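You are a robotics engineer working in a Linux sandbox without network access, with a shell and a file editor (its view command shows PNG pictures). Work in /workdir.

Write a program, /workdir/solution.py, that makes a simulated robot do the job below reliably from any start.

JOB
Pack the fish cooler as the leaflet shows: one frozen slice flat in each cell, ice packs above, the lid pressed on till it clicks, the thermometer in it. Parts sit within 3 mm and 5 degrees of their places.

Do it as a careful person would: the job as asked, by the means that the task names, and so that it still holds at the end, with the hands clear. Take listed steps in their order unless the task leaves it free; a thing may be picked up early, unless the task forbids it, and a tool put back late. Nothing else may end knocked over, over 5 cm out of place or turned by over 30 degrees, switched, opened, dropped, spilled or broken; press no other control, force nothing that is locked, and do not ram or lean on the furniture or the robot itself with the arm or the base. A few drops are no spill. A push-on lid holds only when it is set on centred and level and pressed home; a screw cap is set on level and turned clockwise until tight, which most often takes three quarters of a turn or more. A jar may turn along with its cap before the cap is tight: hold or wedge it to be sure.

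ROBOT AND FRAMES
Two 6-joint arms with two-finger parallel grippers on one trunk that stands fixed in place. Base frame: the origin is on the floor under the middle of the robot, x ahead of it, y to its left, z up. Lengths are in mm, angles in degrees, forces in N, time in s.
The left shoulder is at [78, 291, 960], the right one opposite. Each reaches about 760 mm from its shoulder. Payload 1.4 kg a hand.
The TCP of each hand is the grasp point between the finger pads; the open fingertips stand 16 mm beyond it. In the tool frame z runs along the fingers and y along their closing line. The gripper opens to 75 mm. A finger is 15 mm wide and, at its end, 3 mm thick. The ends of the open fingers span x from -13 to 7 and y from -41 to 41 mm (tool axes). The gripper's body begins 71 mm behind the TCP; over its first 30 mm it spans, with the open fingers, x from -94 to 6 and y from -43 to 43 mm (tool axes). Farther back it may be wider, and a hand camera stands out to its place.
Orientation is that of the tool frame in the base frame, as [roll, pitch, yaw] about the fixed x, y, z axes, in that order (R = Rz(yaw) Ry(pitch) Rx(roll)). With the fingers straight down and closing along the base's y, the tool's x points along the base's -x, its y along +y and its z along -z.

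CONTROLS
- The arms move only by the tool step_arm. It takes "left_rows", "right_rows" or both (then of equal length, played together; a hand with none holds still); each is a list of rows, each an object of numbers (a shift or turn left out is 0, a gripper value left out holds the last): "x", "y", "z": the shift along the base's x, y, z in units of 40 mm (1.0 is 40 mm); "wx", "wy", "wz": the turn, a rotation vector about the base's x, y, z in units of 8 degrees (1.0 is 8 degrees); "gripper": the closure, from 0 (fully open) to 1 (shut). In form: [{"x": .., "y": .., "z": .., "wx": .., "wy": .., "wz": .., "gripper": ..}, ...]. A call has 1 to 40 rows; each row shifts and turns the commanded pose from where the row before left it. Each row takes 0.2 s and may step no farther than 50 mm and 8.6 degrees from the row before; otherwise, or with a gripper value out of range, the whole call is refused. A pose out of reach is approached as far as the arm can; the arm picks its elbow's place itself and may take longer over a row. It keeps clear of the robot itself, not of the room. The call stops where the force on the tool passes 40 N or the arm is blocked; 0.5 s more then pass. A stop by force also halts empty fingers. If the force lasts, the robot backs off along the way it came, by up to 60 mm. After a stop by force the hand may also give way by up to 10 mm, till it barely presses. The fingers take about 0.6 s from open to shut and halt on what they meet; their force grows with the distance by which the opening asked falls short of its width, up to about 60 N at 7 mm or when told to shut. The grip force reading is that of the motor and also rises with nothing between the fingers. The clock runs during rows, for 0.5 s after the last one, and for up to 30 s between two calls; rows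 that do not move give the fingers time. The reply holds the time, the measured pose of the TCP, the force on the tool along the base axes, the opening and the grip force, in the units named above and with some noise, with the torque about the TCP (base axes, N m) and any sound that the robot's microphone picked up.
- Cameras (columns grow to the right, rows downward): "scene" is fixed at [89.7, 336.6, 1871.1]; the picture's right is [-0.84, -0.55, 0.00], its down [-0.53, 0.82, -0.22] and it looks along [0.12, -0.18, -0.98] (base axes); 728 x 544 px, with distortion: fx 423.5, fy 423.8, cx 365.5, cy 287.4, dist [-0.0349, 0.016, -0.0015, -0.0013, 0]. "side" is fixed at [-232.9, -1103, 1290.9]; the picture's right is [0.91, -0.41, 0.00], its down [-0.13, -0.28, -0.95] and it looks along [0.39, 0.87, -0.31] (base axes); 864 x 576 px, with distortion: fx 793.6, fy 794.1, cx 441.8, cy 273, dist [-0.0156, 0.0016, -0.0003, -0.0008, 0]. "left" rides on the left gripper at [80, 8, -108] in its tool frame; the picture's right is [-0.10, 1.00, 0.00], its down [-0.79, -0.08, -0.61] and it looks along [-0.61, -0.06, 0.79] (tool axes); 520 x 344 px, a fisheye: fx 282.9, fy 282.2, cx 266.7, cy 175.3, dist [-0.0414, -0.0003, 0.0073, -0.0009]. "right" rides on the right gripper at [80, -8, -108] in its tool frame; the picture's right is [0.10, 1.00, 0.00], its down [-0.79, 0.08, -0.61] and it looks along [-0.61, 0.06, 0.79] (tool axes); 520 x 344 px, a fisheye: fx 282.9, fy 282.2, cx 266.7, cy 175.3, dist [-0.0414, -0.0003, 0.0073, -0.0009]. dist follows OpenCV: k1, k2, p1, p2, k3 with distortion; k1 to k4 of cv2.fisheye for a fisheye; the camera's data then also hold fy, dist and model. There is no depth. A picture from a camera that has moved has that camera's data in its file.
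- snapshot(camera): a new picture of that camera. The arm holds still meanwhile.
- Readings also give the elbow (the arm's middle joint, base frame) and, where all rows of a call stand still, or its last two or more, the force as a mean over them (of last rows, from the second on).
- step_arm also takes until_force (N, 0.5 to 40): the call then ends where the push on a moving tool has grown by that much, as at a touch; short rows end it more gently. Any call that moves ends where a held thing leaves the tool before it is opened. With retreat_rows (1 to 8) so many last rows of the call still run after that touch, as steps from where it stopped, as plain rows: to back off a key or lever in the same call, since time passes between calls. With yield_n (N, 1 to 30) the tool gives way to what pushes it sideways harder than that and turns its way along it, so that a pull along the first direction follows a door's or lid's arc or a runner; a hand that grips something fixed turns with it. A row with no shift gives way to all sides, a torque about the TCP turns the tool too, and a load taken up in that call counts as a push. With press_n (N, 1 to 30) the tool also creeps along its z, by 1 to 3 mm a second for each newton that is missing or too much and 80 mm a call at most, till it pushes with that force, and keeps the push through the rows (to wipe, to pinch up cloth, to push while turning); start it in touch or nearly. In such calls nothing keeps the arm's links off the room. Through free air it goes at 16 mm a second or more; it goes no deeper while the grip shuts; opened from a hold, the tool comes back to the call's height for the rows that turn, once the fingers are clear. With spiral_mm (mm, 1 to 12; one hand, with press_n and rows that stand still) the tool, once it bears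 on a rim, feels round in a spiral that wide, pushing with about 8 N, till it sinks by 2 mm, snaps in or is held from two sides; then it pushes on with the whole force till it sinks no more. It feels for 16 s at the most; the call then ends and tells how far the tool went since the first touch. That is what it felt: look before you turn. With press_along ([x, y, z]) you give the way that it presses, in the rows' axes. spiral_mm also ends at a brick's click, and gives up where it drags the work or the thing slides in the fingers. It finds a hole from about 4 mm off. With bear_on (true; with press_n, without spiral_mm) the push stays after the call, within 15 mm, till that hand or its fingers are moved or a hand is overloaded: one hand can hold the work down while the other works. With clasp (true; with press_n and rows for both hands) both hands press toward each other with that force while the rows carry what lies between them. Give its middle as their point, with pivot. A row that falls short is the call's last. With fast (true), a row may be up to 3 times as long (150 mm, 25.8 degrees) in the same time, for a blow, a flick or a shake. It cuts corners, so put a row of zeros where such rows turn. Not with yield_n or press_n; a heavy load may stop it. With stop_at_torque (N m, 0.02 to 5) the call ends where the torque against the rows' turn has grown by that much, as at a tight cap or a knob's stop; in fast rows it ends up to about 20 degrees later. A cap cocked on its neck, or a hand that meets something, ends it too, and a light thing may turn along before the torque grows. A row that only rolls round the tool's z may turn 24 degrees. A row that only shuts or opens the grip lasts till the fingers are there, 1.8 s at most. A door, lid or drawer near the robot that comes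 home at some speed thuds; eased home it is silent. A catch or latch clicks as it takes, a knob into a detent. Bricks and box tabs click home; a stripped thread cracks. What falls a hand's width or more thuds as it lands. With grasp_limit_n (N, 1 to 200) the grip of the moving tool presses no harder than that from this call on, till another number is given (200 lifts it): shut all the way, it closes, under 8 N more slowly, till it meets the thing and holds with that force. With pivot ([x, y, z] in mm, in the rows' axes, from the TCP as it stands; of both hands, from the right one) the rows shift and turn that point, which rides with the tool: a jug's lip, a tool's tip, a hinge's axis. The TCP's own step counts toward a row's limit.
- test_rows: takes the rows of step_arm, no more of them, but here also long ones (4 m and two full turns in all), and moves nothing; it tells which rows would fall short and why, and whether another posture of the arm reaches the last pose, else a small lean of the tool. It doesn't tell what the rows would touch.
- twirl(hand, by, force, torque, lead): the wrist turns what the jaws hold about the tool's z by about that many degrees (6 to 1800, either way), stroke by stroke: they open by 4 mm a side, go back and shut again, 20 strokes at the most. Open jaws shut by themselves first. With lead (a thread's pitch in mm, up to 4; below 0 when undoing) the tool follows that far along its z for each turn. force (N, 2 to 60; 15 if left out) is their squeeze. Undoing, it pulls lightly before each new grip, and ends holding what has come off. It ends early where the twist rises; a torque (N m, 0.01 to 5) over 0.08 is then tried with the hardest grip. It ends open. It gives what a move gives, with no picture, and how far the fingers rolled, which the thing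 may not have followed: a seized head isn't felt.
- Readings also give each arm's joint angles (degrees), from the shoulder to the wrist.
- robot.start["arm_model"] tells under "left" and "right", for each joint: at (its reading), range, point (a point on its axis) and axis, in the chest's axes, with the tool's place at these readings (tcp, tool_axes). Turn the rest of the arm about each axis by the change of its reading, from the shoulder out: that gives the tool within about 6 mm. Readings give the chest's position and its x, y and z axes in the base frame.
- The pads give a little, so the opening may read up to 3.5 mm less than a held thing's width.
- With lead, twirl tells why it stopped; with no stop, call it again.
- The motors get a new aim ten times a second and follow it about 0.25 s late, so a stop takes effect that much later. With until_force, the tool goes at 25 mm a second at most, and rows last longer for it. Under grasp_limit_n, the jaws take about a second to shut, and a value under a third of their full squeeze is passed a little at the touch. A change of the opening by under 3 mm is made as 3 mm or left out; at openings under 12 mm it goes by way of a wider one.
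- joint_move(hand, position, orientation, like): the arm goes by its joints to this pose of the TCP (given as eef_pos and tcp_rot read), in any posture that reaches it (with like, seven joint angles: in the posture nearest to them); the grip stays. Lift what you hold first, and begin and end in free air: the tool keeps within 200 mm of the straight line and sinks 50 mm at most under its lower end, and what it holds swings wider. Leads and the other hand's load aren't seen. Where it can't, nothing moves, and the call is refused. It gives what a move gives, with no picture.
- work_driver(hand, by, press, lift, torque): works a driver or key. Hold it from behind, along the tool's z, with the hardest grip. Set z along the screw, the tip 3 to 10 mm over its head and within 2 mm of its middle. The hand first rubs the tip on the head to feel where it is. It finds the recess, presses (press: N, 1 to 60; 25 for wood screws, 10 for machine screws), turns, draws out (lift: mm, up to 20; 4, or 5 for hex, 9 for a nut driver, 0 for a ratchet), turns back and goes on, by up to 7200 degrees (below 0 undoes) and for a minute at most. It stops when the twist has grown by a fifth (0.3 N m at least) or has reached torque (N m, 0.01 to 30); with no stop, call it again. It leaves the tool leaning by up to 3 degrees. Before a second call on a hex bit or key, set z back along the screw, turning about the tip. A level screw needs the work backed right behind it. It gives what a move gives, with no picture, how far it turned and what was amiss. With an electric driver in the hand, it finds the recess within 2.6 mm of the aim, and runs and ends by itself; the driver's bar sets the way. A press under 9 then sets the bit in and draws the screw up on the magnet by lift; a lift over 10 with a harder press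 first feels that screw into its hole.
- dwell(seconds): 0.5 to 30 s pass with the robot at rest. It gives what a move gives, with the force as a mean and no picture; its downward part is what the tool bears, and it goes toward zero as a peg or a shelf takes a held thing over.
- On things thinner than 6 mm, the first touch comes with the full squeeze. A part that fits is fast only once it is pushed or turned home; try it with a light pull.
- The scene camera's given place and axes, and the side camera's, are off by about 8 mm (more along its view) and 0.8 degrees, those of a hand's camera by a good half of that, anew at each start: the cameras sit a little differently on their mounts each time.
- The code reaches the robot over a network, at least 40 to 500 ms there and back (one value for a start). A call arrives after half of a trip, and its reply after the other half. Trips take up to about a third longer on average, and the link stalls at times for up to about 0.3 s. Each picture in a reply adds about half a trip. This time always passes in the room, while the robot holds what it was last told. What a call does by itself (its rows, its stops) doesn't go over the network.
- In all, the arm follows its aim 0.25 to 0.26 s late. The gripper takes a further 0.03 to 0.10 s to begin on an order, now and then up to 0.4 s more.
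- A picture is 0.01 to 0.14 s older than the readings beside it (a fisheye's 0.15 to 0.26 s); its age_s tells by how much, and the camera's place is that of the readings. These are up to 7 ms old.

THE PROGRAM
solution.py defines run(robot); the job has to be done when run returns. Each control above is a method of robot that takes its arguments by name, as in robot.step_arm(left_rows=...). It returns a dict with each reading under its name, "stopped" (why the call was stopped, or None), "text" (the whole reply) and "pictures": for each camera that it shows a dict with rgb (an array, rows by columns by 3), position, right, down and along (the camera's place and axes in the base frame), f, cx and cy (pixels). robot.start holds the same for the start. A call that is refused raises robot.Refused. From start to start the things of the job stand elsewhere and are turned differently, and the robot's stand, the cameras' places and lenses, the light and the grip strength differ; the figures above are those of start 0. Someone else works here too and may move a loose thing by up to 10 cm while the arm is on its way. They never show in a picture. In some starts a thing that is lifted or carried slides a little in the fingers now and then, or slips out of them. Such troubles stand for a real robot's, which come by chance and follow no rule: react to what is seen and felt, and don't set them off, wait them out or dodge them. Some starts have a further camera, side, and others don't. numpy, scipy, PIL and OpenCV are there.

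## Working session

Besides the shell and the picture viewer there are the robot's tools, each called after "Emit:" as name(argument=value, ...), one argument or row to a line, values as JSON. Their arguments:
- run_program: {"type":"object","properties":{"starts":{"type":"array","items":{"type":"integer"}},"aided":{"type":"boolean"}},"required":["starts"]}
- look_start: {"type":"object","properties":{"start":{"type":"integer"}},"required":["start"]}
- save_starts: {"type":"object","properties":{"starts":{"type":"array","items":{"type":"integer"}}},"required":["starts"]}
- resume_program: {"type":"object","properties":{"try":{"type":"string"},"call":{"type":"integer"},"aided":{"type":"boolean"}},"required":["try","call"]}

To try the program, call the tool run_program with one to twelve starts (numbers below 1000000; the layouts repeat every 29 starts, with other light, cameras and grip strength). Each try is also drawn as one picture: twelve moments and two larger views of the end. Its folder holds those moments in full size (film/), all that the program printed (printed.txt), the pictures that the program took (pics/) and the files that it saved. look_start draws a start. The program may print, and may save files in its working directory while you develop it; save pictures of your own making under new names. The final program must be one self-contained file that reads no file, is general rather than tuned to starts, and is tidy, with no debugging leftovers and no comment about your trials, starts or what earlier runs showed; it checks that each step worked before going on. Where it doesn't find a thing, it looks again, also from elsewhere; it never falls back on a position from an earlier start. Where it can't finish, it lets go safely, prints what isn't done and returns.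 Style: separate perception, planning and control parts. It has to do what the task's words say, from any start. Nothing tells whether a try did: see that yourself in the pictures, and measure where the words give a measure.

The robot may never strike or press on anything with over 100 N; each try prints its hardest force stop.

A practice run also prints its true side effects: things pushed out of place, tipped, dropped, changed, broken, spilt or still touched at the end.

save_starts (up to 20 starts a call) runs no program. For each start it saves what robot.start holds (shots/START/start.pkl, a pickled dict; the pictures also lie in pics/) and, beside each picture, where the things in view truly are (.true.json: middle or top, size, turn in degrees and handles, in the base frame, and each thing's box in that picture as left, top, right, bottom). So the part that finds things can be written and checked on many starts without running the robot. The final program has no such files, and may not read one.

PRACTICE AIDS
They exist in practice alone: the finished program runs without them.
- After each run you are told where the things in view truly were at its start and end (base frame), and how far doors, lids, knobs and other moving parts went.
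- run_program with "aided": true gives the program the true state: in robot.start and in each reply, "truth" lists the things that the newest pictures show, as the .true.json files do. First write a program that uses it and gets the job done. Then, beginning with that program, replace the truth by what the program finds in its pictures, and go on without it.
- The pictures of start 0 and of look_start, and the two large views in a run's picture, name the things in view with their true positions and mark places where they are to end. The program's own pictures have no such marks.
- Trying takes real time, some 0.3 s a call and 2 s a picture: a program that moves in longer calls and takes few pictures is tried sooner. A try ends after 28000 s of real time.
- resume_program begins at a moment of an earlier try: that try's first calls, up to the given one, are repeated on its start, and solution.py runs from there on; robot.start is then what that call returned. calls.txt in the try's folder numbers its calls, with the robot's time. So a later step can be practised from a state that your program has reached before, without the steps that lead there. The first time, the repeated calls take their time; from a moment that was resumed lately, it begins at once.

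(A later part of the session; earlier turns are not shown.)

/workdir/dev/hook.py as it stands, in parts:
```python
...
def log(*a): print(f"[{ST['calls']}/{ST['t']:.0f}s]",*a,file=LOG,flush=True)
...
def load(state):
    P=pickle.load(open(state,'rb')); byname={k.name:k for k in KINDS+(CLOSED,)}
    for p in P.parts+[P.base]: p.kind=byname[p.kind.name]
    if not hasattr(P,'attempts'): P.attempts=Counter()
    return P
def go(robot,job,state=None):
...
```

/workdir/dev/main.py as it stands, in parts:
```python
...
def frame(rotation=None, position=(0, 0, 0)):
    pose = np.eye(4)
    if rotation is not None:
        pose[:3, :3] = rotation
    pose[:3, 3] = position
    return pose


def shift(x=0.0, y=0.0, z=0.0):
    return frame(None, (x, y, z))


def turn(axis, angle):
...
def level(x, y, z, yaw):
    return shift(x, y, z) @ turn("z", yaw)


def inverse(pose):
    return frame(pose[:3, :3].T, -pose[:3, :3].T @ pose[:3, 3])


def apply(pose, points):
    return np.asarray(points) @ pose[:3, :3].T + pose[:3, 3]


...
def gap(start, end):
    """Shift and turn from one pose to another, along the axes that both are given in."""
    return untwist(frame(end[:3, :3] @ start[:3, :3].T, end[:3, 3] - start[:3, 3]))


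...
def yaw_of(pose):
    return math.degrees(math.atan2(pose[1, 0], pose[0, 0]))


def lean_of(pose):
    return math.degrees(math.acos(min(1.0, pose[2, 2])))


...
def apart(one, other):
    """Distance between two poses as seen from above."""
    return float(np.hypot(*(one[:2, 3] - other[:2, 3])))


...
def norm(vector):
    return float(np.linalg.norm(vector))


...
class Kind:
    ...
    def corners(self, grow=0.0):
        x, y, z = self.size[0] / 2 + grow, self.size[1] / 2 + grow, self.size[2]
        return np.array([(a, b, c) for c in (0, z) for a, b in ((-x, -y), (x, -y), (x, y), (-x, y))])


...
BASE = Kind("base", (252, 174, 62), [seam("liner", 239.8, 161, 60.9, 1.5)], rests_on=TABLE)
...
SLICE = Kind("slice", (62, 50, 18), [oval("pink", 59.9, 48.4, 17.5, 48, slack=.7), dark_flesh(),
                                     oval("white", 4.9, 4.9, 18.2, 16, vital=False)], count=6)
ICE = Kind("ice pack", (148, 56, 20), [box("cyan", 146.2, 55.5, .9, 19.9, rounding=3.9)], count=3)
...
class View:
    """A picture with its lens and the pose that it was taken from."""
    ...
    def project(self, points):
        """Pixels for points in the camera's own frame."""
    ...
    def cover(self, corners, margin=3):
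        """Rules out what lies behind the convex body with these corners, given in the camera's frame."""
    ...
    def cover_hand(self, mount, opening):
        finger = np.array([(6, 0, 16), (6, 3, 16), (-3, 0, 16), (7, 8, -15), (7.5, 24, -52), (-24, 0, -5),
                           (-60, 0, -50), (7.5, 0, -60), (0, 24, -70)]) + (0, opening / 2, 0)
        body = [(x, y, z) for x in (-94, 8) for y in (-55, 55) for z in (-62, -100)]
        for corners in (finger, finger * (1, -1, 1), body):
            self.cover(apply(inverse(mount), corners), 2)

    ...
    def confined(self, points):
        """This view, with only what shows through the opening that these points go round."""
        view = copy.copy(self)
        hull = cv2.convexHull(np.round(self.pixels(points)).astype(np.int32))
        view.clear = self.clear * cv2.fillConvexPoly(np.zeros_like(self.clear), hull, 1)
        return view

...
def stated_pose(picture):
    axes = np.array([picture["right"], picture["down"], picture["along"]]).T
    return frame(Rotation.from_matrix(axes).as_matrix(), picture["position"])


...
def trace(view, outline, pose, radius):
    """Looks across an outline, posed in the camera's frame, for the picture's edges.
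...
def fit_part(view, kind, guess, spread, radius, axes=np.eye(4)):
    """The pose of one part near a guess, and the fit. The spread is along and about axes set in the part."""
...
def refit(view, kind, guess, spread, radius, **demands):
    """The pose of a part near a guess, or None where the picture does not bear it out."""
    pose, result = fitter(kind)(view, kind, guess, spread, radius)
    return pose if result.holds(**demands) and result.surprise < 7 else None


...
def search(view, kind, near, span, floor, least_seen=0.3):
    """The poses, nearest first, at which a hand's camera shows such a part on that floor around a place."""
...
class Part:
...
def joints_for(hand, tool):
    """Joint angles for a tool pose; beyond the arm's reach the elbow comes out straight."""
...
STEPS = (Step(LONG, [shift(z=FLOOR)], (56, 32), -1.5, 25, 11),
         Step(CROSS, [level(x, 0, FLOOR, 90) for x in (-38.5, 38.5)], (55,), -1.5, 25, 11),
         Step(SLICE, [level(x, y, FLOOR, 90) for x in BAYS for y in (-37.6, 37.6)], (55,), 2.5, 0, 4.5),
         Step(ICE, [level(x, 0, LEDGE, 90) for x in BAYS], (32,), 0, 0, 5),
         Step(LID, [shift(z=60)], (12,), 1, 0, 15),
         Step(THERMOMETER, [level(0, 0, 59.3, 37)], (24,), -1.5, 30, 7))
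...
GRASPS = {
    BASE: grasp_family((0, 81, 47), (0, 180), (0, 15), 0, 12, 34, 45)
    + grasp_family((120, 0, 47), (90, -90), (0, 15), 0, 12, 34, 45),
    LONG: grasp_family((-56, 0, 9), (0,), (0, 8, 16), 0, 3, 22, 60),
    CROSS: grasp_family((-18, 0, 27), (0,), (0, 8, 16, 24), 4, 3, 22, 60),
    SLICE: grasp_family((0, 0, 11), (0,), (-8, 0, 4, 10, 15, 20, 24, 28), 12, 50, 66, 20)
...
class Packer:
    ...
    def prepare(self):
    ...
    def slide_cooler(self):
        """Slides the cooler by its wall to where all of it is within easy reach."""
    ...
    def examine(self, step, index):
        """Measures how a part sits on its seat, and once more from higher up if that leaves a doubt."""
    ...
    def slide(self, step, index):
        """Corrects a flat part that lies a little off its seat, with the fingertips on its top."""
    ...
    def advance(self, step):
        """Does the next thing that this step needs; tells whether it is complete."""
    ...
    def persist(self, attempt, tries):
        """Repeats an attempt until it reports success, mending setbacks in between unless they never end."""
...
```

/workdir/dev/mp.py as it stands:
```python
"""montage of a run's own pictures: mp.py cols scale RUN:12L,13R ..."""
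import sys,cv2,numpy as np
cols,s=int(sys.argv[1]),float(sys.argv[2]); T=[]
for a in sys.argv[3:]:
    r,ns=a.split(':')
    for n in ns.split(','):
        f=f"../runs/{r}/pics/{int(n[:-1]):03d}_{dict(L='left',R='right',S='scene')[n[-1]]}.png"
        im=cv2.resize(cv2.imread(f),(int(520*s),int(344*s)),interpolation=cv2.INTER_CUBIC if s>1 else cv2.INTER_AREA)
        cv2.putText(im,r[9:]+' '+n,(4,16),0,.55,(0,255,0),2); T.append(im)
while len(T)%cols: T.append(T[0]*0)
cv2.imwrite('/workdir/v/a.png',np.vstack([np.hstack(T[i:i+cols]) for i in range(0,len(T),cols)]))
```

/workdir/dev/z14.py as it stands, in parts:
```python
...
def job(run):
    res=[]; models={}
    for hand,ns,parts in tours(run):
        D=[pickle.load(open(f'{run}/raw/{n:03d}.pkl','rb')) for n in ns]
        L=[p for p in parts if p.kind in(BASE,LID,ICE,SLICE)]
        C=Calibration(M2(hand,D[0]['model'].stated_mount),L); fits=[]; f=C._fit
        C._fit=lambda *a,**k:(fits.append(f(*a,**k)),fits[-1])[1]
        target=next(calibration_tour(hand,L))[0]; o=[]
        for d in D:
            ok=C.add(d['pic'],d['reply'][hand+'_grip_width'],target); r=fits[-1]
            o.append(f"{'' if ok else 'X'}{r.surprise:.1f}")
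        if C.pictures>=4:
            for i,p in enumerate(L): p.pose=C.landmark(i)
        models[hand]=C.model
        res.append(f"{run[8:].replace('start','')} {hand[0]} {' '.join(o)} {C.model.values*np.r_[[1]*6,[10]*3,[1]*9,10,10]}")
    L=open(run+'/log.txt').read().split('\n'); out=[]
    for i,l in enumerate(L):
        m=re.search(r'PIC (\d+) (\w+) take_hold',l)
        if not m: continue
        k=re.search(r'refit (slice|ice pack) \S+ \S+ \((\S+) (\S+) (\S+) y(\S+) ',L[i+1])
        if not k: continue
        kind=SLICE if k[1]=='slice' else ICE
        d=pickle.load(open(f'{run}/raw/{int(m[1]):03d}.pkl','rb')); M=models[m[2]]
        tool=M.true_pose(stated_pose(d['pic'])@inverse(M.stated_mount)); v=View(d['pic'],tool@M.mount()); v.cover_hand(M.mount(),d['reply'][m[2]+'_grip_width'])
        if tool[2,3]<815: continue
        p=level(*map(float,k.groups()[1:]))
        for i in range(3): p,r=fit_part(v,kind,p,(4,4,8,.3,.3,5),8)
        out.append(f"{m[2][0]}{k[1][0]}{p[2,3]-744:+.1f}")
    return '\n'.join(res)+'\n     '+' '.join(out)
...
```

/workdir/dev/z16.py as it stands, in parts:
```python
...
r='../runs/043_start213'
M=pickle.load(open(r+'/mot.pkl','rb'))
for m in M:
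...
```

View /workdir/v/a.png

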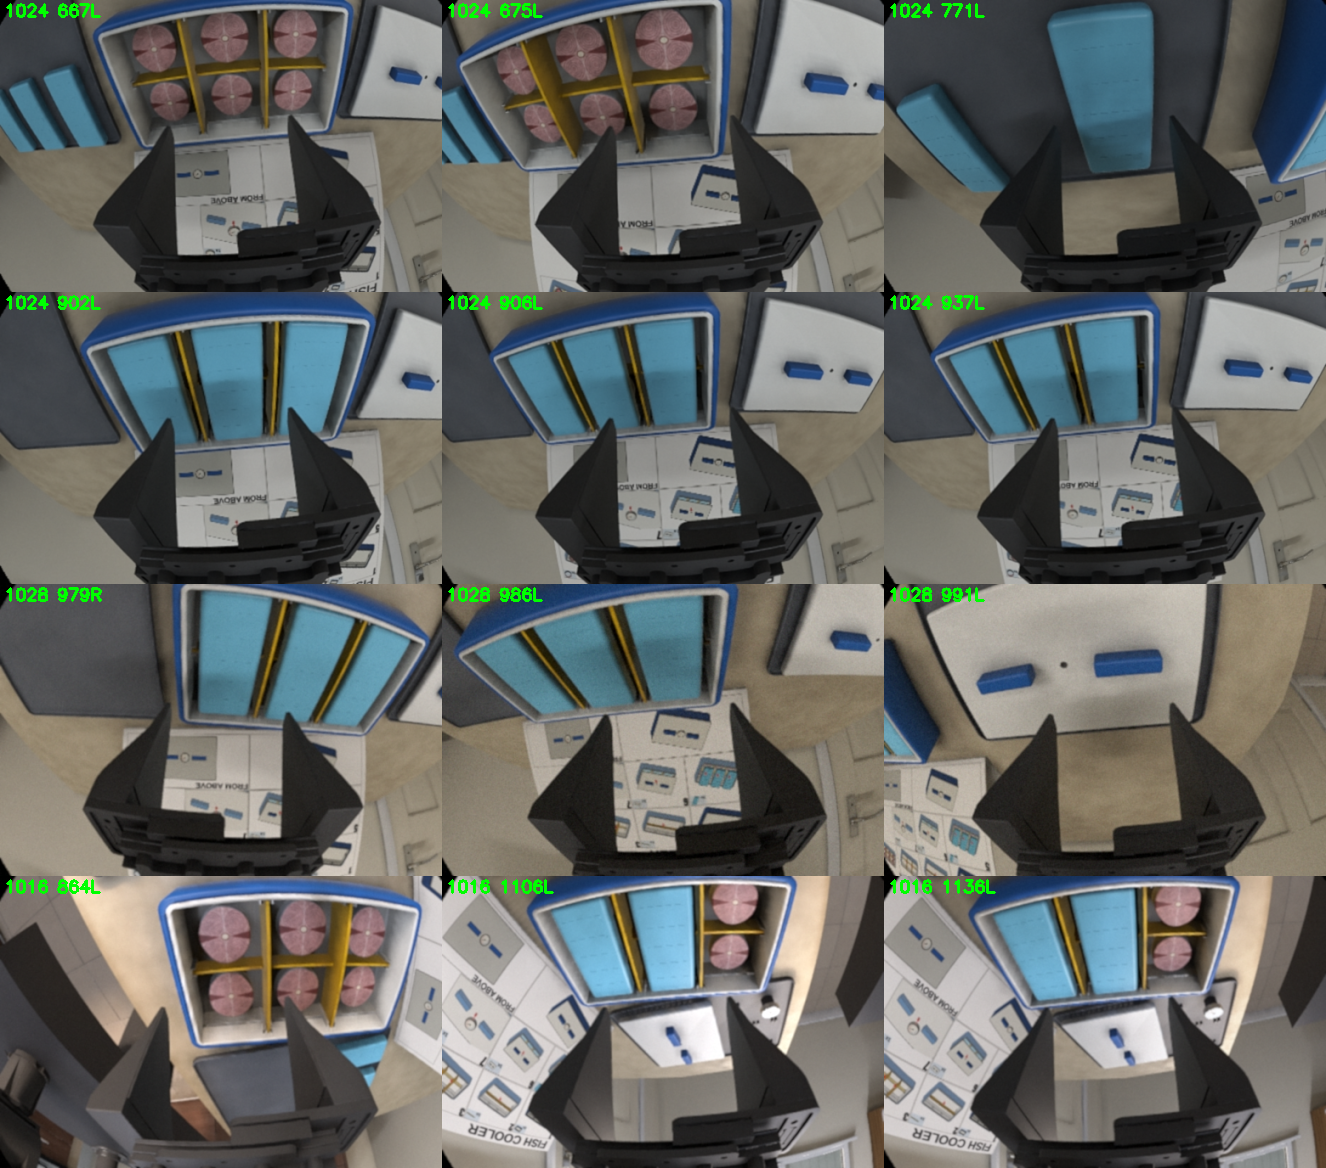

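```bash
cd /workdir/dev; export OMP_NUM_THREADS=1 OPENBLAS_NUM_THREADS=1; cat > off.py <<EOF
"""offline views of an unaided run's pictures"""
import json,cv2,numpy as np
from main import *
np.set_printoptions(precision=1,suppress=True,linewidth=200)
def pic(run,n):
    f=f"../runs/{run}/pics/{int(n[:-1]):03d}_{dict(L='left',R='right',S='scene')[n[-1]]}"
    p=json.load(open(f+'.json')); p['rgb']=cv2.imread(f+'.png')[...,::-1].copy(); return p
def mount(n):
    s=1 if n[-1]=='L' else -1
    return frame(Rotation.from_matrix(np.array([[-.1*s,1,0],[-.79,-.08*s,-.61],[-.61,-.06*s,.79]]).T).as_matrix(),(80,8*s,-108))
def view(run,n,opening=75):
    v=View(pic(run,n)); v.cover_hand(mount(n),opening); return v
def find_base(v,guess,tries=40):
    rng=np.random.default_rng(0); best=None
    for i in range(tries):
        g=guess@level(*rng.normal(0,14,2),rng.normal(0,8),rng.normal(0,3))
        p,r=fit_part(v,BASE,g,(12,12,12,3,3,3),20)
        if best is None or r.matched[0]>best[1].matched[0]: best=p,r
        if r.matched[0]>.93*r.in_view[0] and r.in_view[0]>60: break
    return fit_part(v,BASE,best[0],(12,12,12,3,3,3),4)
def draw(v,items,s=2):
    im=cv2.resize(v.rgb[...,::-1].astype(np.uint8),None,fx=s,fy=s,interpolation=cv2.INTER_CUBIC)
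    for kind,pose in items:
        T=inverse(v.pose)@pose
        for ol in kind.outlines:
            pts,edges,ac,iv,fd=trace(v,ol,T,2); u=v.project(apply(T,pts))
            for x,a,b,e in zip(u,iv,fd,edges):
                if a: cv2.circle(im,tuple(np.round(((x+.5)*s-.5)*16).astype(int)),20,(0,255,0) if b and norm(e-x)<1.5 else (0,0,255),-1,cv2.LINE_AA,4)
    return im
EOF
cat > z19.py <<EOF
from off import *
run='045_start1016'
for n in '850L 852L 854L 856L 858L 860L 862L 864L 866L 902L 905L 940L 970L 973L 1022L 1024L 1055L 1106L 1136L'.split():
    v=view(run,n); b,r=find_base(v,level(400,283,740,169)); base=Part(BASE,b)
    out=[]
    for seat in STEPS[2].seats:
        vv=v.confined(apply(b,[(x,y,62) for x in (-114,114) for y in (-75,75)]))
        p=refit(vv,SLICE,b@seat,(2.5,2.5,.4,.3,.3,6),9,least_seen=.3)
        out.append('     -      ' if p is None else '%5.1f %5.1f '%tuple((inverse(b)@p)[:2,3]-seat[:2,3]))
    print(n,r.matched,r.in_view,'|'.join(out))
print([s[:2,3] for s in STEPS[2].seats])
R=turn('z',168)[:2,:2]
for xy in [(316,261),(481,301),(332,335),(407,318),(468,230),(390,245)]: print((np.array(xy)-(398.4,281))@R,end='')
EOF
python3 z19.py
```

```text
850L [159.] [159.]   0.1   1.2 | -1.8  -2.4 | -1.1   0.1 |  0.4   0.3 | -0.7   3.7 |  0.1  -0.6 
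852L [167.] [167.]  -0.1   1.3 | -1.8  -2.2 | -1.1   0.2 |  0.5   0.5 | -0.1   3.7 |  0.5  -0.1 
854L [164.] [164.]   0.4   1.9 | -1.7  -1.8 | -1.1   0.3 |  0.4   0.9 | -0.5   3.6 |  0.0  -0.2 
856L [169.] [169.]   0.3   1.7 | -1.7  -1.9 | -1.1   0.1 |  0.6   0.8 | -0.6   3.6 | -0.1  -0.2 
858L [154.] [154.]   0.3   1.4 | -1.5  -2.3 | -1.1   0.1 |  0.6   0.2 | -1.0   3.6 | -0.4  -0.7 
860L [158.] [158.]   0.2   2.1 | -1.7  -1.7 | -1.3   0.3 |  0.2   1.0 | -1.1   3.8 | -0.5  -0.2 
862L [161.] [161.]   0.0   1.6 | -1.8  -1.9 | -0.8   0.3 |  0.6   0.9 | -0.9   4.0 | -0.2  -0.1 
864L [165.] [165.]   0.2   1.5 | -1.8  -2.0 | -1.1   0.1 |  0.5   0.4 | -0.9   3.6 | -0.3  -0.6 
866L [170.] [170.]   0.2   1.5 | -1.7  -2.0 | -1.2   0.2 |  0.5   0.5 | -0.9   3.7 | -0.3  -0.5 
902L [171.] [171.]   0.4   1.6 | -1.8  -1.8 | -1.0   0.1 |  0.5   0.8 | -0.5   3.6 | -0.1  -0.3 
905L [119.] [144.]   0.4   1.4 | -1.6  -2.1 | -1.0  -0.1 |  0.6  -1.2 | -0.7   3.4 | -0.2  -0.9 
940L [170.] [170.]   0.3   1.6 | -1.8  -1.9 | -1.2   0.1 |  0.4   0.4 | -1.0  -1.5 | -0.3  -0.4 
970L [165.] [165.]   0.2   1.4 | -1.8  -2.1 | -1.1   0.0 |  0.5   0.4 | -0.4  -0.7 | -0.3  -0.6 
973L [65.] [65.]   3.6  -4.0 |     -      |     -      |     -      |     -      |     -      
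1022L [167.] [167.]      -      |     -      | -1.2   0.4 |  0.1   0.9 | -0.1  -0.6 | -0.4  -0.3 
1024L [171.] [171.]      -      |     -      | -1.0   0.1 |  0.3   0.8 |  0.0  -0.6 | -0.2  -0.3 
1055L [167.] [167.]      -      |     -      | -1.2   0.3 |  0.1   0.9 | -0.1  -0.6 | -0.3  -0.3 
1106L [157.] [157.]      -      |     -      |     -      |     -      | -0.5  -0.5 | -0.4  -0.2 
1136L [171.] [171.]      -      |     -      |     -      |     -      | -0.5  -0.5 | -0.5  -0.2 
[array([-76.7, -37.6]), array([-76.7,  37.6]), array([  0. , -37.6]), array([ 0. , 37.6]), array([ 76.7, -37.6]), array([76.7, 37.6])]
[76.4 36.7][-76.6 -36.7][ 76.2 -39. ][ -0.7 -38. ][-78.7  35.4][ 0.7 37. ]
```

```bash
cd /workdir/dev; export OMP_NUM_THREADS=1 OPENBLAS_NUM_THREADS=1; cat > z20.py <<EOF
from off import *
run='045_start1036'; T=[]
for n in '1050L 1104L 1109L 1052L'.split():
    v=view(run,n,56)
    g=GRASPS[ICE][5]; v.cover(apply(inverse(mount(n))@inverse(g.tool),ICE.corners(1)))
    b,r=find_base(v,level(533,309,740,-94),60); print(n,r.matched,r.in_view,b[:3,3],yaw_of(b),lean_of(b))
    T.append(draw(v,[(BASE,b)],1.3))
cv2.imwrite('/workdir/v/a.png',np.vstack([np.hstack(T[:2]),np.hstack(T[2:])]))
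EOF
python3 z20.py
```

```text
1050L [35.] [41.] [529.  313.7 736.8] -94.98861187146015 2.8595515605892303
1104L [65.] [82.] [541.3 331.9 730.1] -95.79299897391044 0.4192827971523526
1109L [63.] [80.] [546.  334.3 727.5] -96.20558115437149 0.66620334379525
1052L [123.] [123.] [516.8 313.5 736.9] -95.90717302035624 3.2247079411115136
```

View /workdir/v/a.png

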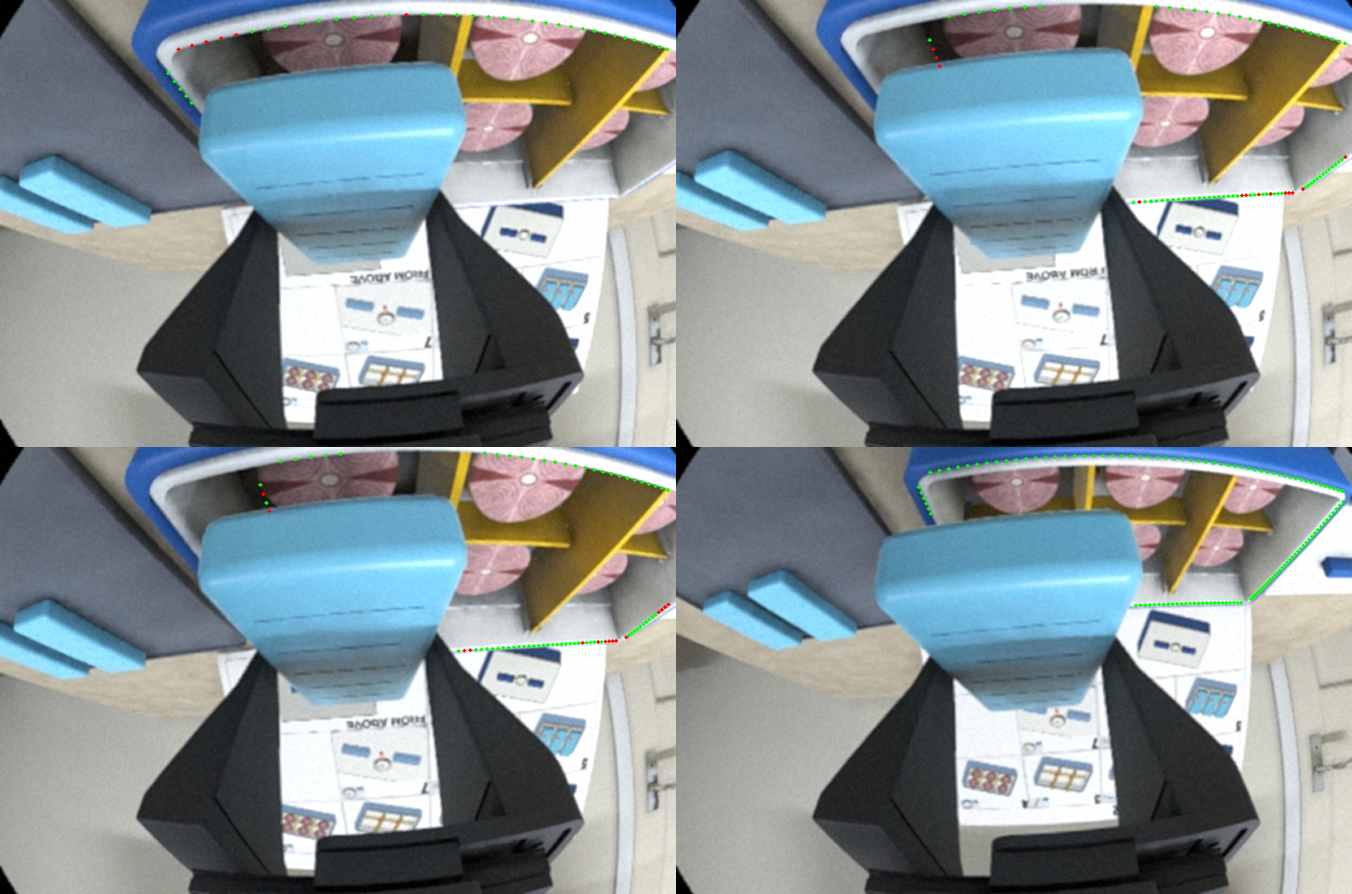

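```bash
cd /workdir/dev; export OMP_NUM_THREADS=1 OPENBLAS_NUM_THREADS=1; cat > z19.py <<EOF
from off import *
import glob
run='045_start1016'
ns=sorted(int(f.split('/')[-1].split('_')[0]) for f in glob.glob(f'../runs/{run}/pics/*_left.png'))
for n in [f'{n}L' for n in ns if 330<n<852]:
    v=view(run,n)
    if apart(v.pose,level(400,283,740,0))>260: print(n,'far'); continue
    b,r=find_base(v,level(400,283,740,169),10); base=Part(BASE,b)
    if r.matched[0]<100: print(n,'-'); continue
    out=[]
    for seat in STEPS[2].seats:
        vv=v.confined(apply(b,[(x,y,62) for x in (-114,114) for y in (-75,75)]))
        p=refit(vv,SLICE,b@seat,(2.5,2.5,.4,.3,.3,6),9,least_seen=.3)
        out.append('     -      ' if p is None else '%5.1f %5.1f '%tuple((inverse(b)@p)[:2,3]-seat[:2,3]))
    print(n,int(r.matched[0]),'|'.join(out))
EOF
python3 z19.py | grep -v "far$\| -$"
```

```text
337L 154   0.1   1.3 |     -      |     -      |     -      |     -      |     -      
339L 162   0.2   1.6 |     -      |     -      |     -      |     -      |     -      
342L 107   0.3   1.2 |     -      |     -      |     -      |     -      |     -      
364L 152  -0.0   1.2 |     -      |     -      |     -      |     -      |     -      
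366L 166  -0.0   1.3 |     -      |     -      |     -      |     -      |     -      
384L 130      -      |     -      |     -      |     -      |     -      |     -      
388L 123      -      |     -      |     -      |     -      |     -      |     -      
404L 165   0.2   2.0 |  2.1  -0.5 |     -      |     -      |     -      |     -      
406L 170   0.4   1.7 |  2.1  -0.5 |     -      |     -      |     -      |     -      
446L 165   0.3   1.9 | -1.6  -1.5 |     -      |     -      |     -      |     -      
448L 170   0.3   1.7 | -1.5  -1.6 |     -      |     -      |     -      |     -      
477L 165   0.3   2.0 | -1.4  -1.6 |     -      |     -      |     -      |     -      
480L 170   0.5   1.8 | -1.4  -1.6 |     -      |     -      |     -      |     -      
511L 165   0.3   2.0 | -1.5  -1.7 |     -      |     -      |     -      |     -      
513L 170   0.4   1.8 | -1.4  -1.8 |     -      |     -      |     -      |     -      
544L 165   0.5   1.9 | -1.4  -1.8 |     -      |     -      |     -      |     -      
546L 170   0.6   1.7 | -1.3  -1.9 |     -      |     -      |     -      |     -      
583L 166   0.7   2.0 | -1.3  -1.6 |     -      |     -      |     -      |     -      
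585L 170   0.7   1.8 | -1.1  -1.7 |     -      |     -      |     -      |     -      
625L 165   0.8   2.0 | -1.2  -1.7 |     -      |     -      |     -      |     -      
627L 170   1.0   1.8 | -1.0  -1.8 |     -      |     -      |     -      |     -      
665L 166   1.0   1.9 | -0.9  -1.6 |     -      |     -      |     -      |     -      
667L 170   1.0   1.7 | -0.9  -1.7 |     -      |     -      |     -      |     -      
688L 130   1.1   1.5 | -0.5  -1.4 |     -      |     -      |     -      |     -      
692L 131   1.0   1.3 | -0.7  -1.1 |     -      |     -      |     -      |     -      
709L 155   1.0   1.4 | -0.7  -2.0 | -0.1   4.7 |     -      |     -      |     -      
711L 161   1.1   1.5 | -0.9  -2.0 | -0.1   4.8 |     -      |     -      |     -      
714L 121   1.1   1.3 |     -      |  0.0   4.6 |     -      |     -      |     -      
740L 155   1.0   1.4 | -0.7  -2.1 | -0.6   0.0 |     -      |     -      |     -      
755L 128      -      | -0.9  -1.7 |     -      |     -      |     -      |     -      
759L 132      -      | -1.0  -1.6 |     -      |     -      |     -      |     -      
773L 157   0.6   2.0 | -1.4  -1.7 | -0.9   0.4 |  0.6   1.0 |     -      |     -      
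791L 134   0.6   1.8 | -1.2  -1.9 |     -      |  1.0   0.8 |     -      |     -      
795L 126   0.3   1.7 | -1.3  -1.8 |     -      |  1.0   0.8 |     -      |     -      
811L 162   0.2   1.5 | -1.7  -1.9 | -0.7   0.3 |  0.8   0.8 |     -      | -0.1  -0.2 
830L 135   0.6   1.5 | -1.4  -2.0 | -0.8   0.1 |     -      |     -      |     -      
834L 126   0.5   1.3 | -1.3  -2.1 | -0.8  -0.1 |     -      |     -      |     -      
850L 159   0.1   1.2 | -1.8  -2.4 | -1.1   0.1 |  0.4   0.3 | -0.7   3.7 |  0.1  -0.6 
```

```bash
cd /workdir/dev; export OMP_NUM_THREADS=1 OPENBLAS_NUM_THREADS=1; cat > z21.py <<EOF
import pickle,glob,sys,re,numpy as np
from main import *
np.set_printoptions(precision=1,suppress=True,linewidth=200)
G={}
for r in [r for a in sys.argv[1:] for r in sorted(glob.glob('../runs/'+a))]:
    try: M=pickle.load(open(r+'/mot.pkl','rb'))
    except Exception: continue
    last=None; pend=None; base=None; seen={}
    for l in open(r+'/log.txt'):
        c=int(l[1:l.index('/')]) if l.startswith('[') and '/' in l else 0
        m=re.search(r'refit base .*\((\S+) (\S+) (\S+) y(\S+) ',l)
        if m: base=level(*map(float,m.groups()))
        m=re.search(r'SLIDE slice (\d)',l)
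        if m: pend=int(m[1]); dr=None
        if 'drag' in l and pend is not None:
            T=[x for x in M if x['call']==c][0]['true']; seat=STEPS[2].seats[pend]; t=inverse(base)@T
            dr=(round(math.degrees(math.acos(min(1,-t[2,2])))/10)*10, t[1,0]*seat[1,3]<0)
        m=re.search(r'SEAT slice \[(.*?)\] \[(.*?)\]',l)
        if m:
            xy=np.array(m[1].split(),float); i=[k for k,s in enumerate(STEPS[2].seats) if norm(s[:2,3]-xy)<1][0]; o=np.array(m[2].split(),float)[:2]
            if pend==i and dr:
                sg=np.sign(xy[1]); G.setdefault(dr,[]).append((seen[i][0]*sg,seen[i][1],o[0]*sg,o[1])); pend=None
            seen[i]=o
for k,v in sorted(G.items()):
    A=np.array(v); print('tilt %d backs to wall %s n=%d'%(*k,len(A)),'before mean',A[:,:2].mean(0),'after mean',A[:,2:].mean(0),'after rms',np.sqrt((A[:,2:]**2).mean(0)),'ok %.2f'%np.mean(np.hypot(A[:,2],A[:,3])<1.3))
EOF
python3 z21.py '03[015]*' '04[23]*'
```

```text
tilt 0 backs to wall False n=43 before mean [1.  0.2] after mean [0.3 0.3] after rms [0.9 0.8] ok 0.67
tilt 0 backs to wall True n=17 before mean [ 0.3 -0.2] after mean [ 0.2 -0.2] after rms [1.  0.6] ok 0.65
tilt 10 backs to wall False n=33 before mean [-0.1 -0. ] after mean [-0.5 -0. ] after rms [0.9 1. ] ok 0.52
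tilt 10 backs to wall True n=26 before mean [-1.   0.4] after mean [0.5 0.7] after rms [1.7 2. ] ok 0.62
tilt 20 backs to wall False n=8 before mean [-1.3 -0.7] after mean [-0.8 -0.3] after rms [1.  0.7] ok 0.62
tilt 20 backs to wall True n=50 before mean [ 0.  -0.3] after mean [ 0.6 -0.2] after rms [0.9 1.1] ok 0.48
tilt 30 backs to wall True n=16 before mean [ 0.6 -0.5] after mean [ 0.9 -0. ] after rms [1.2 0.8] ok 0.38
```

```bash
cd /workdir/dev; export OMP_NUM_THREADS=1 OPENBLAS_NUM_THREADS=1; ls ../runs/045_start1016/pics | grep png | sort -n | tr '\n' ' ' | sed 's/.png//g; s/_left/L/g; s/_right/R/g' | cut -c200-520; echo; cat > z22.py <<EOF
from off import *
import glob
run='045_start1016'
ns=sorted(int(f.split('/')[-1].split('_')[0]) for f in glob.glob(f'../runs/{run}/pics/*_left.png'))
for n in [f'{n}L' for n in ns if 400<n<715]:
    p=pic(run,n); T=stated_pose(p)@inverse(mount(n)); t=inverse(level(402,285,740,170))@T
    print(n,t[:3,3],'x',np.round(t[:3,0],2).tolist(),'tilt %.0f'%math.degrees(math.acos(-t[2,2])),joints_for('left',T))
EOF
python3 z22.py | head -20; sed -n '425,460p' ../runs/045_start1016/calls.txt | awk '{printf "%s:%s:%s ",$1,$2,substr($4,1,2)}'; ls ../runs/045_start1016/film
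```

```text
223L 226L 238L 260L 297L 299L 302L 304L 314L 318L 337L 339L 342L 364L 366L 370L 373L 384L 388L 404L 406L 410L 446L 448L 451L 477L 480L 483L 511L 513L 516L 544L 546L 550L 583L 585L 588L 625L 627L 630L 665L 667L 670L 674L 688L 692L 709L 711L 714L 740L 743L 745L 755L 759L 773L 776L 779L 791L 795L 811L 814L 816L 830L 834L 8

404L [-83.8  25.7 143.2] x [-0.12, 0.98, -0.17] tilt 10 [ -5.3  36.4  63.6  80.8  -9.5 -92.4]
406L [-82.8  31.  181.3] x [-0.12, 0.98, -0.17] tilt 10 [ -6.   35.3  56.8  89.1  -9.5 -93.1]
410L [-75.9  28.1  98.9] x [0.12, -0.99, -0.0] tilt 0 [-13.7  38.9  71.   70.5   0.1  79.6]
446L [-85.9  29.1 143.7] x [-0.11, 0.98, -0.16] tilt 9 [ -5.7  36.9  62.8  81.2  -9.4 -92.3]
448L [-84.1  31.3 180.6] x [-0.11, 0.98, -0.16] tilt 9 [ -6.   35.5  56.6  88.9  -9.4 -92.7]
451L [-81.3  27.9  99.1] x [0.13, -0.99, -0.0] tilt 0 [-13.5  40.2  68.8  71.4   0.2  79.2]
477L [-84.7  31.  144.1] x [-0.11, 0.98, -0.17] tilt 10 [ -6.   36.3  63.6  80.7  -9.6 -92.6]
480L [-82.3  33.1 182.8] x [-0.12, 0.98, -0.17] tilt 10 [ -6.3  34.7  57.3  88.7  -9.6 -93.1]
483L [-77.6  30.2  99.1] x [0.12, -0.99, 0.0] tilt 1 [-13.9  39.8  69.5  71.6   0.2  79.1]
511L [-83.3  31.3 143.6] x [-0.1, 0.98, -0.17] tilt 10 [ -6.1  36.3  63.8  80.8  -9.6 -92.2]
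513L [-81.7  33.4 181.7] x [-0.11, 0.98, -0.17] tilt 10 [ -6.4  35.   57.1  89.   -9.6 -92.8]
516L [-76.3  31.9  98. ] x [0.11, -0.99, 0.0] tilt 1 [-14.2  39.2  70.7  70.5   0.1  79.3]
544L [-83.1  31.2 144.3] x [-0.11, 0.98, -0.17] tilt 10 [ -6.1  35.9  64.2  80.5  -9.7 -92.3]
546L [-79.4  34.6 181.8] x [-0.1, 0.98, -0.17] tilt 10 [ -6.5  33.7  59.1  87.6  -9.6 -92.6]
550L [-79.4  34.8 100.4] x [0.1, -0.99, -0.01] tilt 1 [-14.4  39.8  69.2  71.7   0.5  79.6]
583L [-83.   33.7 144.7] x [-0.09, 0.98, -0.16] tilt 9 [ -6.3  36.   63.9  80.8  -9.4 -91.8]
585L [-79.7  38.2 182. ] x [-0.09, 0.98, -0.16] tilt 9 [ -6.9  34.1  58.4  88.2  -9.4 -92.5]
588L [-73.5  35.3  96.6] x [0.1, -1.0, -0.0] tilt 1 [-14.6  39.1  71.3  70.6   0.3  79.8]
625L [-82.2  35.7 142.6] x [-0.09, 0.98, -0.17] tilt 10 [ -6.6  35.8  64.7  80.   -9.5 -91.7]
627L [-78.   41.8 180.5] x [-0.08, 0.98, -0.17] tilt 10 [ -7.5  33.7  59.4  87.6  -9.6 -92.3]
425:599.6:st 426:600.7:st 427:601.8:st 428:602.8:st 429:603.9:st 430:605.1:st 431:606.8:st 432:608.0:st 433:614.6:st 434:614.8:sn 435:616.3:st 436:616.5:sn 437:620.3:st 438:626.8:st 439:627.2:sn 440:628.4:st 441:629.5:st 442:630.5:st 443:631.6:st 444:632.9:st 445:633.9:st 446:635.0:st 447:636.1:st 448:637.1:st 449:638.3:st 450:639.3:st 451:640.4:st 452:641.4:st 453:642.5:st 454:643.6:st 455:644.6:st 456:645.7:st 457:646.7:st 458:647.8:st 459:648.9:st 460:649.9:st 00_0s.png
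01_49s.png
02_119s.png
03_189s.png
04_292s.png
05_447s.png
06_616s.png
07_802s.png
08_986s.png
09_1214s.png
10_1491s.png
11_1758s.png
```

```bash
cd /workdir; cat > solution.py <<EOF
import sys; sys.path.insert(0,'/workdir/dev')
import hook
from main import *
def job(P):
    P.prepare(); P.slide_cooler()
    for step in STEPS[:2]: P.persist(lambda: P.advance(step), 20)
    n=0
    while len(P.sitting['slice'])<3 and n<9:
        P.persist(lambda: P.advance(STEPS[2]) or True, 3); n+=1
def run(robot):
    hook.ST['max_sb']=7
    hook.go(robot,job)
EOF
```

```text
(no output)
```

Emit:
run_program(
  starts=[1016],
  aided=true,
)

```text
start 1016: the program ran to its end; ended at 576 s after 399 calls; force stops 0; side effects: none; picture: runs/046_start1016/film.png
truly, at the start (base frame, mm): blue cooler base middle [406.0, 290.0, 771.0], turned 172.0 degrees; long divider middle [332.0, 580.0, 756.0], turned -90.0 degrees; cross divider middle [292.0, 625.0, 765.0], turned -90.0 degrees; cross divider middle [252.0, 625.0, 765.0], turned -90.0 degrees; frozen fish slice middle [258.0, 89.0, 753.0], turned -86.0 degrees; frozen fish slice middle [262.0, 13.0, 753.0], turned -4.0 degrees; frozen fish slice middle [246.0, -95.0, 753.0], turned -91.0 degrees; frozen fish slice middle [340.0, 84.0, 753.0], turned -103.0 degrees; frozen fish slice middle [335.0, -8.0, 753.0], turned -89.0 degrees; frozen fish slice middle [330.0, -99.0, 753.0], turned 82.0 degrees; ice pack middle [471.0, 76.0, 754.0], turned -94.0 degrees; ice pack middle [465.0, -16.0, 754.0], turned -94.0 degrees; ice pack middle [459.0, -107.0, 754.0], turned -94.0 degrees; round thermometer middle [272.0, 490.0, 761.0], turned -90.0 degrees; white cooler lid middle [460.0, 580.0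, 762.0], turned -90.0 degrees; right fish tray middle [378.0, -10.0, 745.0], turned -94.0 degrees
truly, at the end (base frame, mm): blue cooler base middle [405.0, 289.0, 771.0], turned 172.0 degrees; long divider middle [405.0, 289.0, 764.0], turned 172.0 degrees; cross divider middle [366.0, 294.0, 773.0], turned -98.0 degrees; cross divider middle [443.0, 283.0, 773.0], turned -98.0 degrees; frozen fish slice middle [258.0, 89.0, 753.0], turned -86.0 degrees; frozen fish slice middle [485.0, 316.0, 761.0], turned -8.0 degrees; frozen fish slice middle [246.0, -95.0, 753.0], turned -91.0 degrees; frozen fish slice middle [324.0, -1.0, 753.0], turned -104.0 degrees; frozen fish slice middle [476.0, 242.0, 761.0], turned -8.0 degrees; frozen fish slice middle [408.0, 327.0, 761.0], turned 171.0 degrees; ice pack middle [471.0, 76.0, 754.0], turned -94.0 degrees; ice pack middle [465.0, -16.0, 754.0], turned -94.0 degrees; ice pack middle [459.0, -107.0, 754.0], turned -94.0 degrees; round thermometer middle [271.0, 490.0, 761.0], turned -90.0 degrees; white cooler lid middle [459.0, 580.0, 762.0], turned -90.0 degrees; fish cooler leaflet middle [670.0, 280.0, 873.0], turned -90.0 degrees
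Setback: the slice is not under the hand.
Setback: the slice does not lie as expected.
```

```bash
cd /workdir/dev; grep -h "MOVE slice\|SEAT slice\|SLIDE\|drag\|SETBACK\|STATE.*slice" ../runs/046_start1016/log.txt | cut -c1-170; grep -A14 SLIDE ../runs/046_start1016/log.txt | grep "lower\|refit base" | cut -c1-150 | head
```

```text
[247/366s] STATE 247 slice
[247/366s] MOVE slice left tilt 10 cost 0.3 (269.8 27.3 744.0 y85.3 l0.0) -> (-76.7 -37.6 12.0 y-90.0 l0.0) seat 0
[281/415s] STATE 281 slice
[284/418s]   SEAT slice [-76.7 -37.6] [-0.6 -1.   0.   0.  -0.   0.3] truth [-0.3 -1.2  0.  -0. ]
[286/419s]   SEAT slice [-76.7 -37.6] [-0.4 -1.   0.   0.  -0.   0.3] truth [-0.3 -1.2  0.  -0. ]
[286/419s] MOVE slice left tilt 10 cost 1.1 (343.4 6.3 744.0 y1.4 l0.0) -> (-76.7 37.6 12.0 y-90.0 l0.0) seat 1
[316/461s] STATE 316 slice
[319/464s]   SEAT slice [-76.7  37.6] [-0.1 -2.5  0.  -0.   0.  -0.2] truth [-0.5 -2.8  0.  -0. ]
[321/466s]   SEAT slice [-76.7  37.6] [-0.1 -2.6  0.  -0.   0.  -0.1] truth [-0.5 -2.8  0.  -0. ]
[321/466s] SLIDE slice 1
[354/508s]    drag 24 want [ 2.8 -0.5  0.2] got [ 4.5 -0.8 -5.7  0.3]
[356/511s] STATE 356 slice
[359/519s]   SEAT slice [-76.7  37.6] [-0.6  0.8  0.  -0.   0.   0.1] truth [-0.9  0.2  0.  -0. ]
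[359/519s] MOVE slice left tilt 10 cost 1.2 (349.1 98.2 744.0 y167.5 l0.0) -> (0.0 -37.6 12.0 y-90.0 l0.0) seat 2
[365/529s] SETBACK the slice is not under the hand
[366/532s] STATE 366 slice
[366/532s] MOVE slice left tilt 15 cost 1.3 (349.1 97.8 744.5 y167.5 l0.0) -> (0.0 37.6 12.0 y-90.0 l0.0) seat 3
[368/534s] SETBACK the slice does not lie as expected
[368/534s] STATE 368 slice
[368/534s] MOVE slice left tilt 15 cost 1.4 (338.3 -85.4 744.0 y-7.1 l0.0) -> (0.0 -37.6 12.0 y-90.0 l0.0) seat 2
[324/476s]    refit base m102/102/182 s0.9 (414.7 302.5 739.9 y171.8 l0.6) d[-2.   0.5 -0.1 -0.1  0.   0.2]
[330/483s]    lower 5 [-0.4  0.6  0.2 -0.   0.2  0.1] lag 2.2 [1.2, -0.6, 0.0]
[359/519s]    refit base m166/166/182 s0.7 (413.3 304.4 740.1 y171.7 l0.8) d[ 1.6 -1.7  0.2  0.   0.1 -0.1]
```

```bash
cd /workdir/dev; export OMP_NUM_THREADS=1 OPENBLAS_NUM_THREADS=1; cat > z23.py <<EOF
import pickle,numpy as np
from off import *
M=pickle.load(open('../runs/046_start1016/mot.pkl','rb')); base=level(414.7,302.5,739.9,171.8)
for m in M:
    if 324<m['call']<357:
        t=inverse(base)@m['true']; tip=(t@shift(1.5,0,16))[:3,3]
        print(m['call'],m['who'],'tip',tip-(-76.7,37.6,30),'x',np.round(t[:3,0],2).tolist(),'cmd-read',inverse(base)[:3,:3]@gap(m['read'],m['cmd'])[:3],m['F'])
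EOF
python3 z23.py; ls ../runs/046_start1016/pics | grep png | sort -n | tail -14 | tr '\n' ' '; python3 mp.py 3 .85 045_start1016:410L,451L,483L,550L,630L,714L
```

```text
325 settle tip [ 4.1 -0.3 41.8] x [-0.0, -1.0, -0.0] cmd-read [ 1.4  2.3 -4.3] [-0.4, -0.5, 0.4]
326 lower tip [ 2.9 -0.1 33.8] x [-0.01, -1.0, -0.0] cmd-read [ 2.1  2.4 -4.3] [-0.6, -0.2, 0.9]
327 lower tip [ 1.9 -0.3 27. ] x [-0.01, -1.0, -0.0] cmd-read [ 3.4  2.7 -5.5] [0.0, -0.9, 0.6]
328 lower tip [ 3.3  0.5 18.3] x [-0.01, -1.0, -0.0] cmd-read [ 2.8  2.1 -4.8] [0.0, 0.9, 1.0]
329 lower tip [ 3.7 -0.1  8.7] x [-0.01, -1.0, -0.0] cmd-read [ 2.2  2.3 -3.2] [-2.1, 0.4, 0.6]
330 lower tip [2.4 0.5 5.7] x [-0.01, -1.0, 0.0] cmd-read [ 2.8  1.7 -3.3] [1.2, -0.6, 0.0]
331 drag tip [2.1 0.7 5. ] x [-0.01, -1.0, 0.0] cmd-read [ 3.2  1.5 -4.6] [-0.1, 0.2, 0.1]
332 drag tip [1.8 1.  3.2] x [-0.01, -1.0, 0.0] cmd-read [ 3.4  1.2 -4.8] [0.6, 0.5, 0.5]
333 drag tip [2.6 1.3 1.5] x [-0.01, -1.0, 0.0] cmd-read [ 2.5  0.8 -5.1] [-1.9, 1.2, 0.4]
334 drag tip [ 2.3  1.3 -0.4] x [-0.01, -1.0, 0.0] cmd-read [ 2.8  0.9 -5.2] [-3.7, 1.5, 0.4]
335 drag tip [ 1.9  1.3 -1.4] x [-0.01, -1.0, 0.0] cmd-read [ 3.3  0.8 -6.2] [0.3, 0.6, 1.0]
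336 drag tip [ 1.8  1.4 -1.5] x [-0.01, -1.0, 0.0] cmd-read [ 3.4  0.7 -8.1] [-1.0, 1.5, 1.9]
337 drag tip [ 1.7  1.3 -1.7] x [-0.01, -1.0, 0.0] cmd-read [ 3.5  0.9 -9.9] [-0.7, 0.7, 3.9]
338 drag tip [ 1.3  1.  -1.7] x [-0.01, -1.0, 0.0] cmd-read [ 1.   1.2 -9.9] [-1.9, 0.8, 2.5]
339 drag tip [ 0.3  0.8 -1.6] x [0.0, -1.0, 0.01] cmd-read [ -0.3   1.6 -10.1] [-1.0, -0.1, 2.9]
340 drag tip [-1.6  0.5 -1.9] x [0.0, -1.0, 0.01] cmd-read [ 0.3  2.4 -9.7] [0.1, 0.7, 3.4]
341 drag tip [-1.6  1.  -1.9] x [0.0, -1.0, 0.01] cmd-read [ 0.9  2.9 -9.7] [-1.8, 0.6, 2.1]
342 drag tip [-1.6  0.9 -1.9] x [-0.0, -1.0, 0.01] cmd-read [ 2.   3.4 -9.7] [0.1, 0.1, 4.1]
343 drag tip [-1.7  0.8 -1.8] x [-0.0, -1.0, 0.01] cmd-read [ 3.1  4.1 -9.8] [2.4, 0.4, 4.6]
344 drag tip [-1.7  0.9 -1.7] x [-0.0, -1.0, 0.01] cmd-read [ 4.1  4.7 -9.9] [1.2, 1.4, 3.6]
345 drag tip [-2.1  1.1 -1.3] x [-0.0, -1.0, 0.02] cmd-read [  5.5   5.  -10.2] [1.0, 1.3, 3.0]
346 drag tip [-2.2  1.  -1.2] x [-0.0, -1.0, 0.02] cmd-read [  6.6   5.1 -10.2] [1.4, 0.4, 3.5]
347 drag tip [-2.3  1.1 -1.2] x [-0.0, -1.0, 0.02] cmd-read [  7.8   5.2 -10.2] [2.5, 0.9, 3.7]
348 drag tip [-2.3  1.  -1.2] x [-0.0, -1.0, 0.02] cmd-read [  9.    5.3 -10.2] [2.1, 0.5, 3.3]
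349 drag tip [-2.3  1.1 -1. ] x [-0.0, -1.0, 0.01] cmd-read [ 10.1   5.3 -10.3] [2.4, 0.7, 2.7]
350 drag tip [-2.3  1.  -0.9] x [-0.0, -1.0, 0.01] cmd-read [ 11.3   5.4 -10.3] [2.1, 0.4, 3.4]
351 drag tip [-2.2  1.1 -0.8] x [-0.0, -1.0, 0.02] cmd-read [ 12.3   5.6 -10.4] [1.6, 1.5, 2.0]
352 drag tip [-2.3  1.1 -0.7] x [-0.0, -1.0, 0.02] cmd-read [ 13.5   5.6 -10.4] [2.8, 1.2, 3.8]
353 drag tip [-2.2  1.1 -0.7] x [-0.0, -1.0, 0.02] cmd-read [ 14.5   5.6 -10.4] [3.0, 1.0, 2.5]
354 drag tip [-2.9  0.2  0. ] x [0.0, -1.0, 0.02] cmd-read [ 3.5  2.4 -4. ] [0.4, 1.7, -0.3]
355 slide tip [1.1 0.7 1.9] x [-0.0, -1.0, 0.03] cmd-read [-0.2  1.9  2. ] [0.4, -0.1, -0.9]
356 _follow tip [ 2.6  1.5 43.9] x [-0.0, -1.0, 0.03] cmd-read [-0.1  0.6  1.8] [0.5, -0.2, -1.0]
329_left.png 338_left.png 342_left.png 357_left.png 359_left.png 363_left.png 399_left.png 402_left.png 406_left.png 409_left.png 411_left.png 414_left.png 425_left.png 428_left.png 
```

View /workdir/v/a.png

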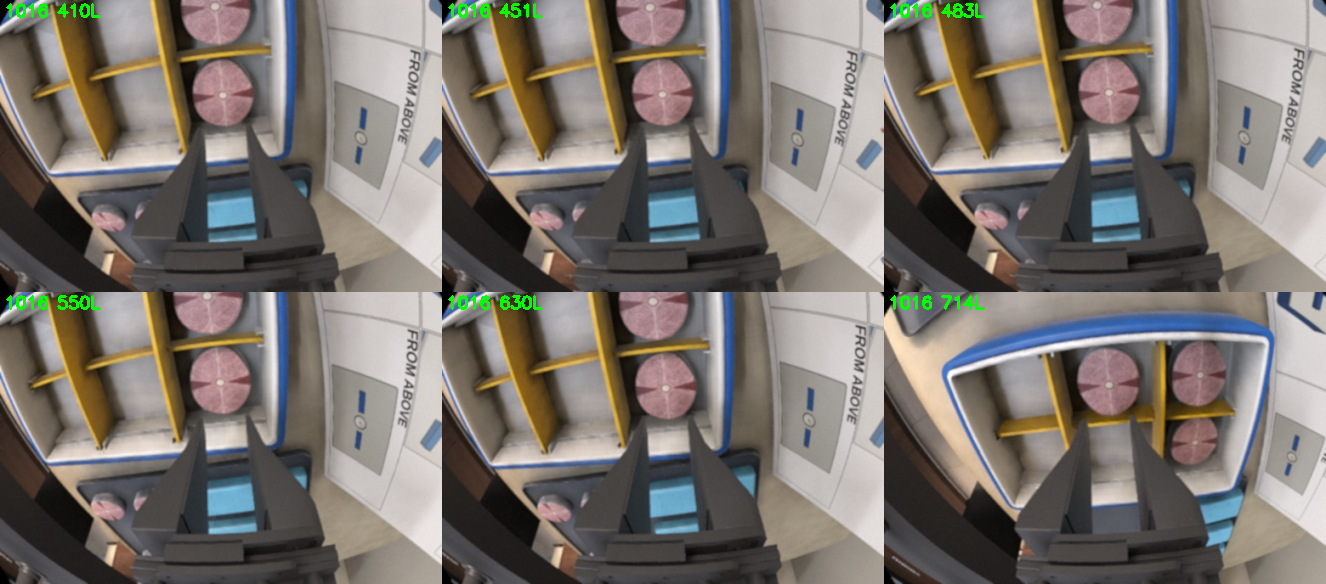

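```bash
cd /workdir; cat > solution.py <<EOF
import sys; sys.path.insert(0,'/workdir/dev')
import hook, main
from main import *
def job(P):
    step=STEPS[2]; s=P.sitting['slice'][1]; t0=main.tool_at
    P.examine(step,1)
    for tilt in (0,15):
        def forced(x,y,z,yaw,t):
            return t0(x,y,z,yaw,tilt if z==18 else t)
        main.tool_at=forced
        for target in ((-1.8,1.8),(0,0),(0,0),(1.5,0)):
            hook.log('TRY tilt',tilt,'target',target)
            s.slides=0; s.lead=target; P.slide(step,1); P.examine(step,1)
            hook.log('TRUE base',[t['centre'] for t in hook.ST['truth'] if 'base' in t['name']])
def run(robot):
    hook.ST['max_sb']=7
    hook.go(robot,job,'/workdir/runs/046_start1016/state_356.pkl')
EOF
```

```text
(no output)
```

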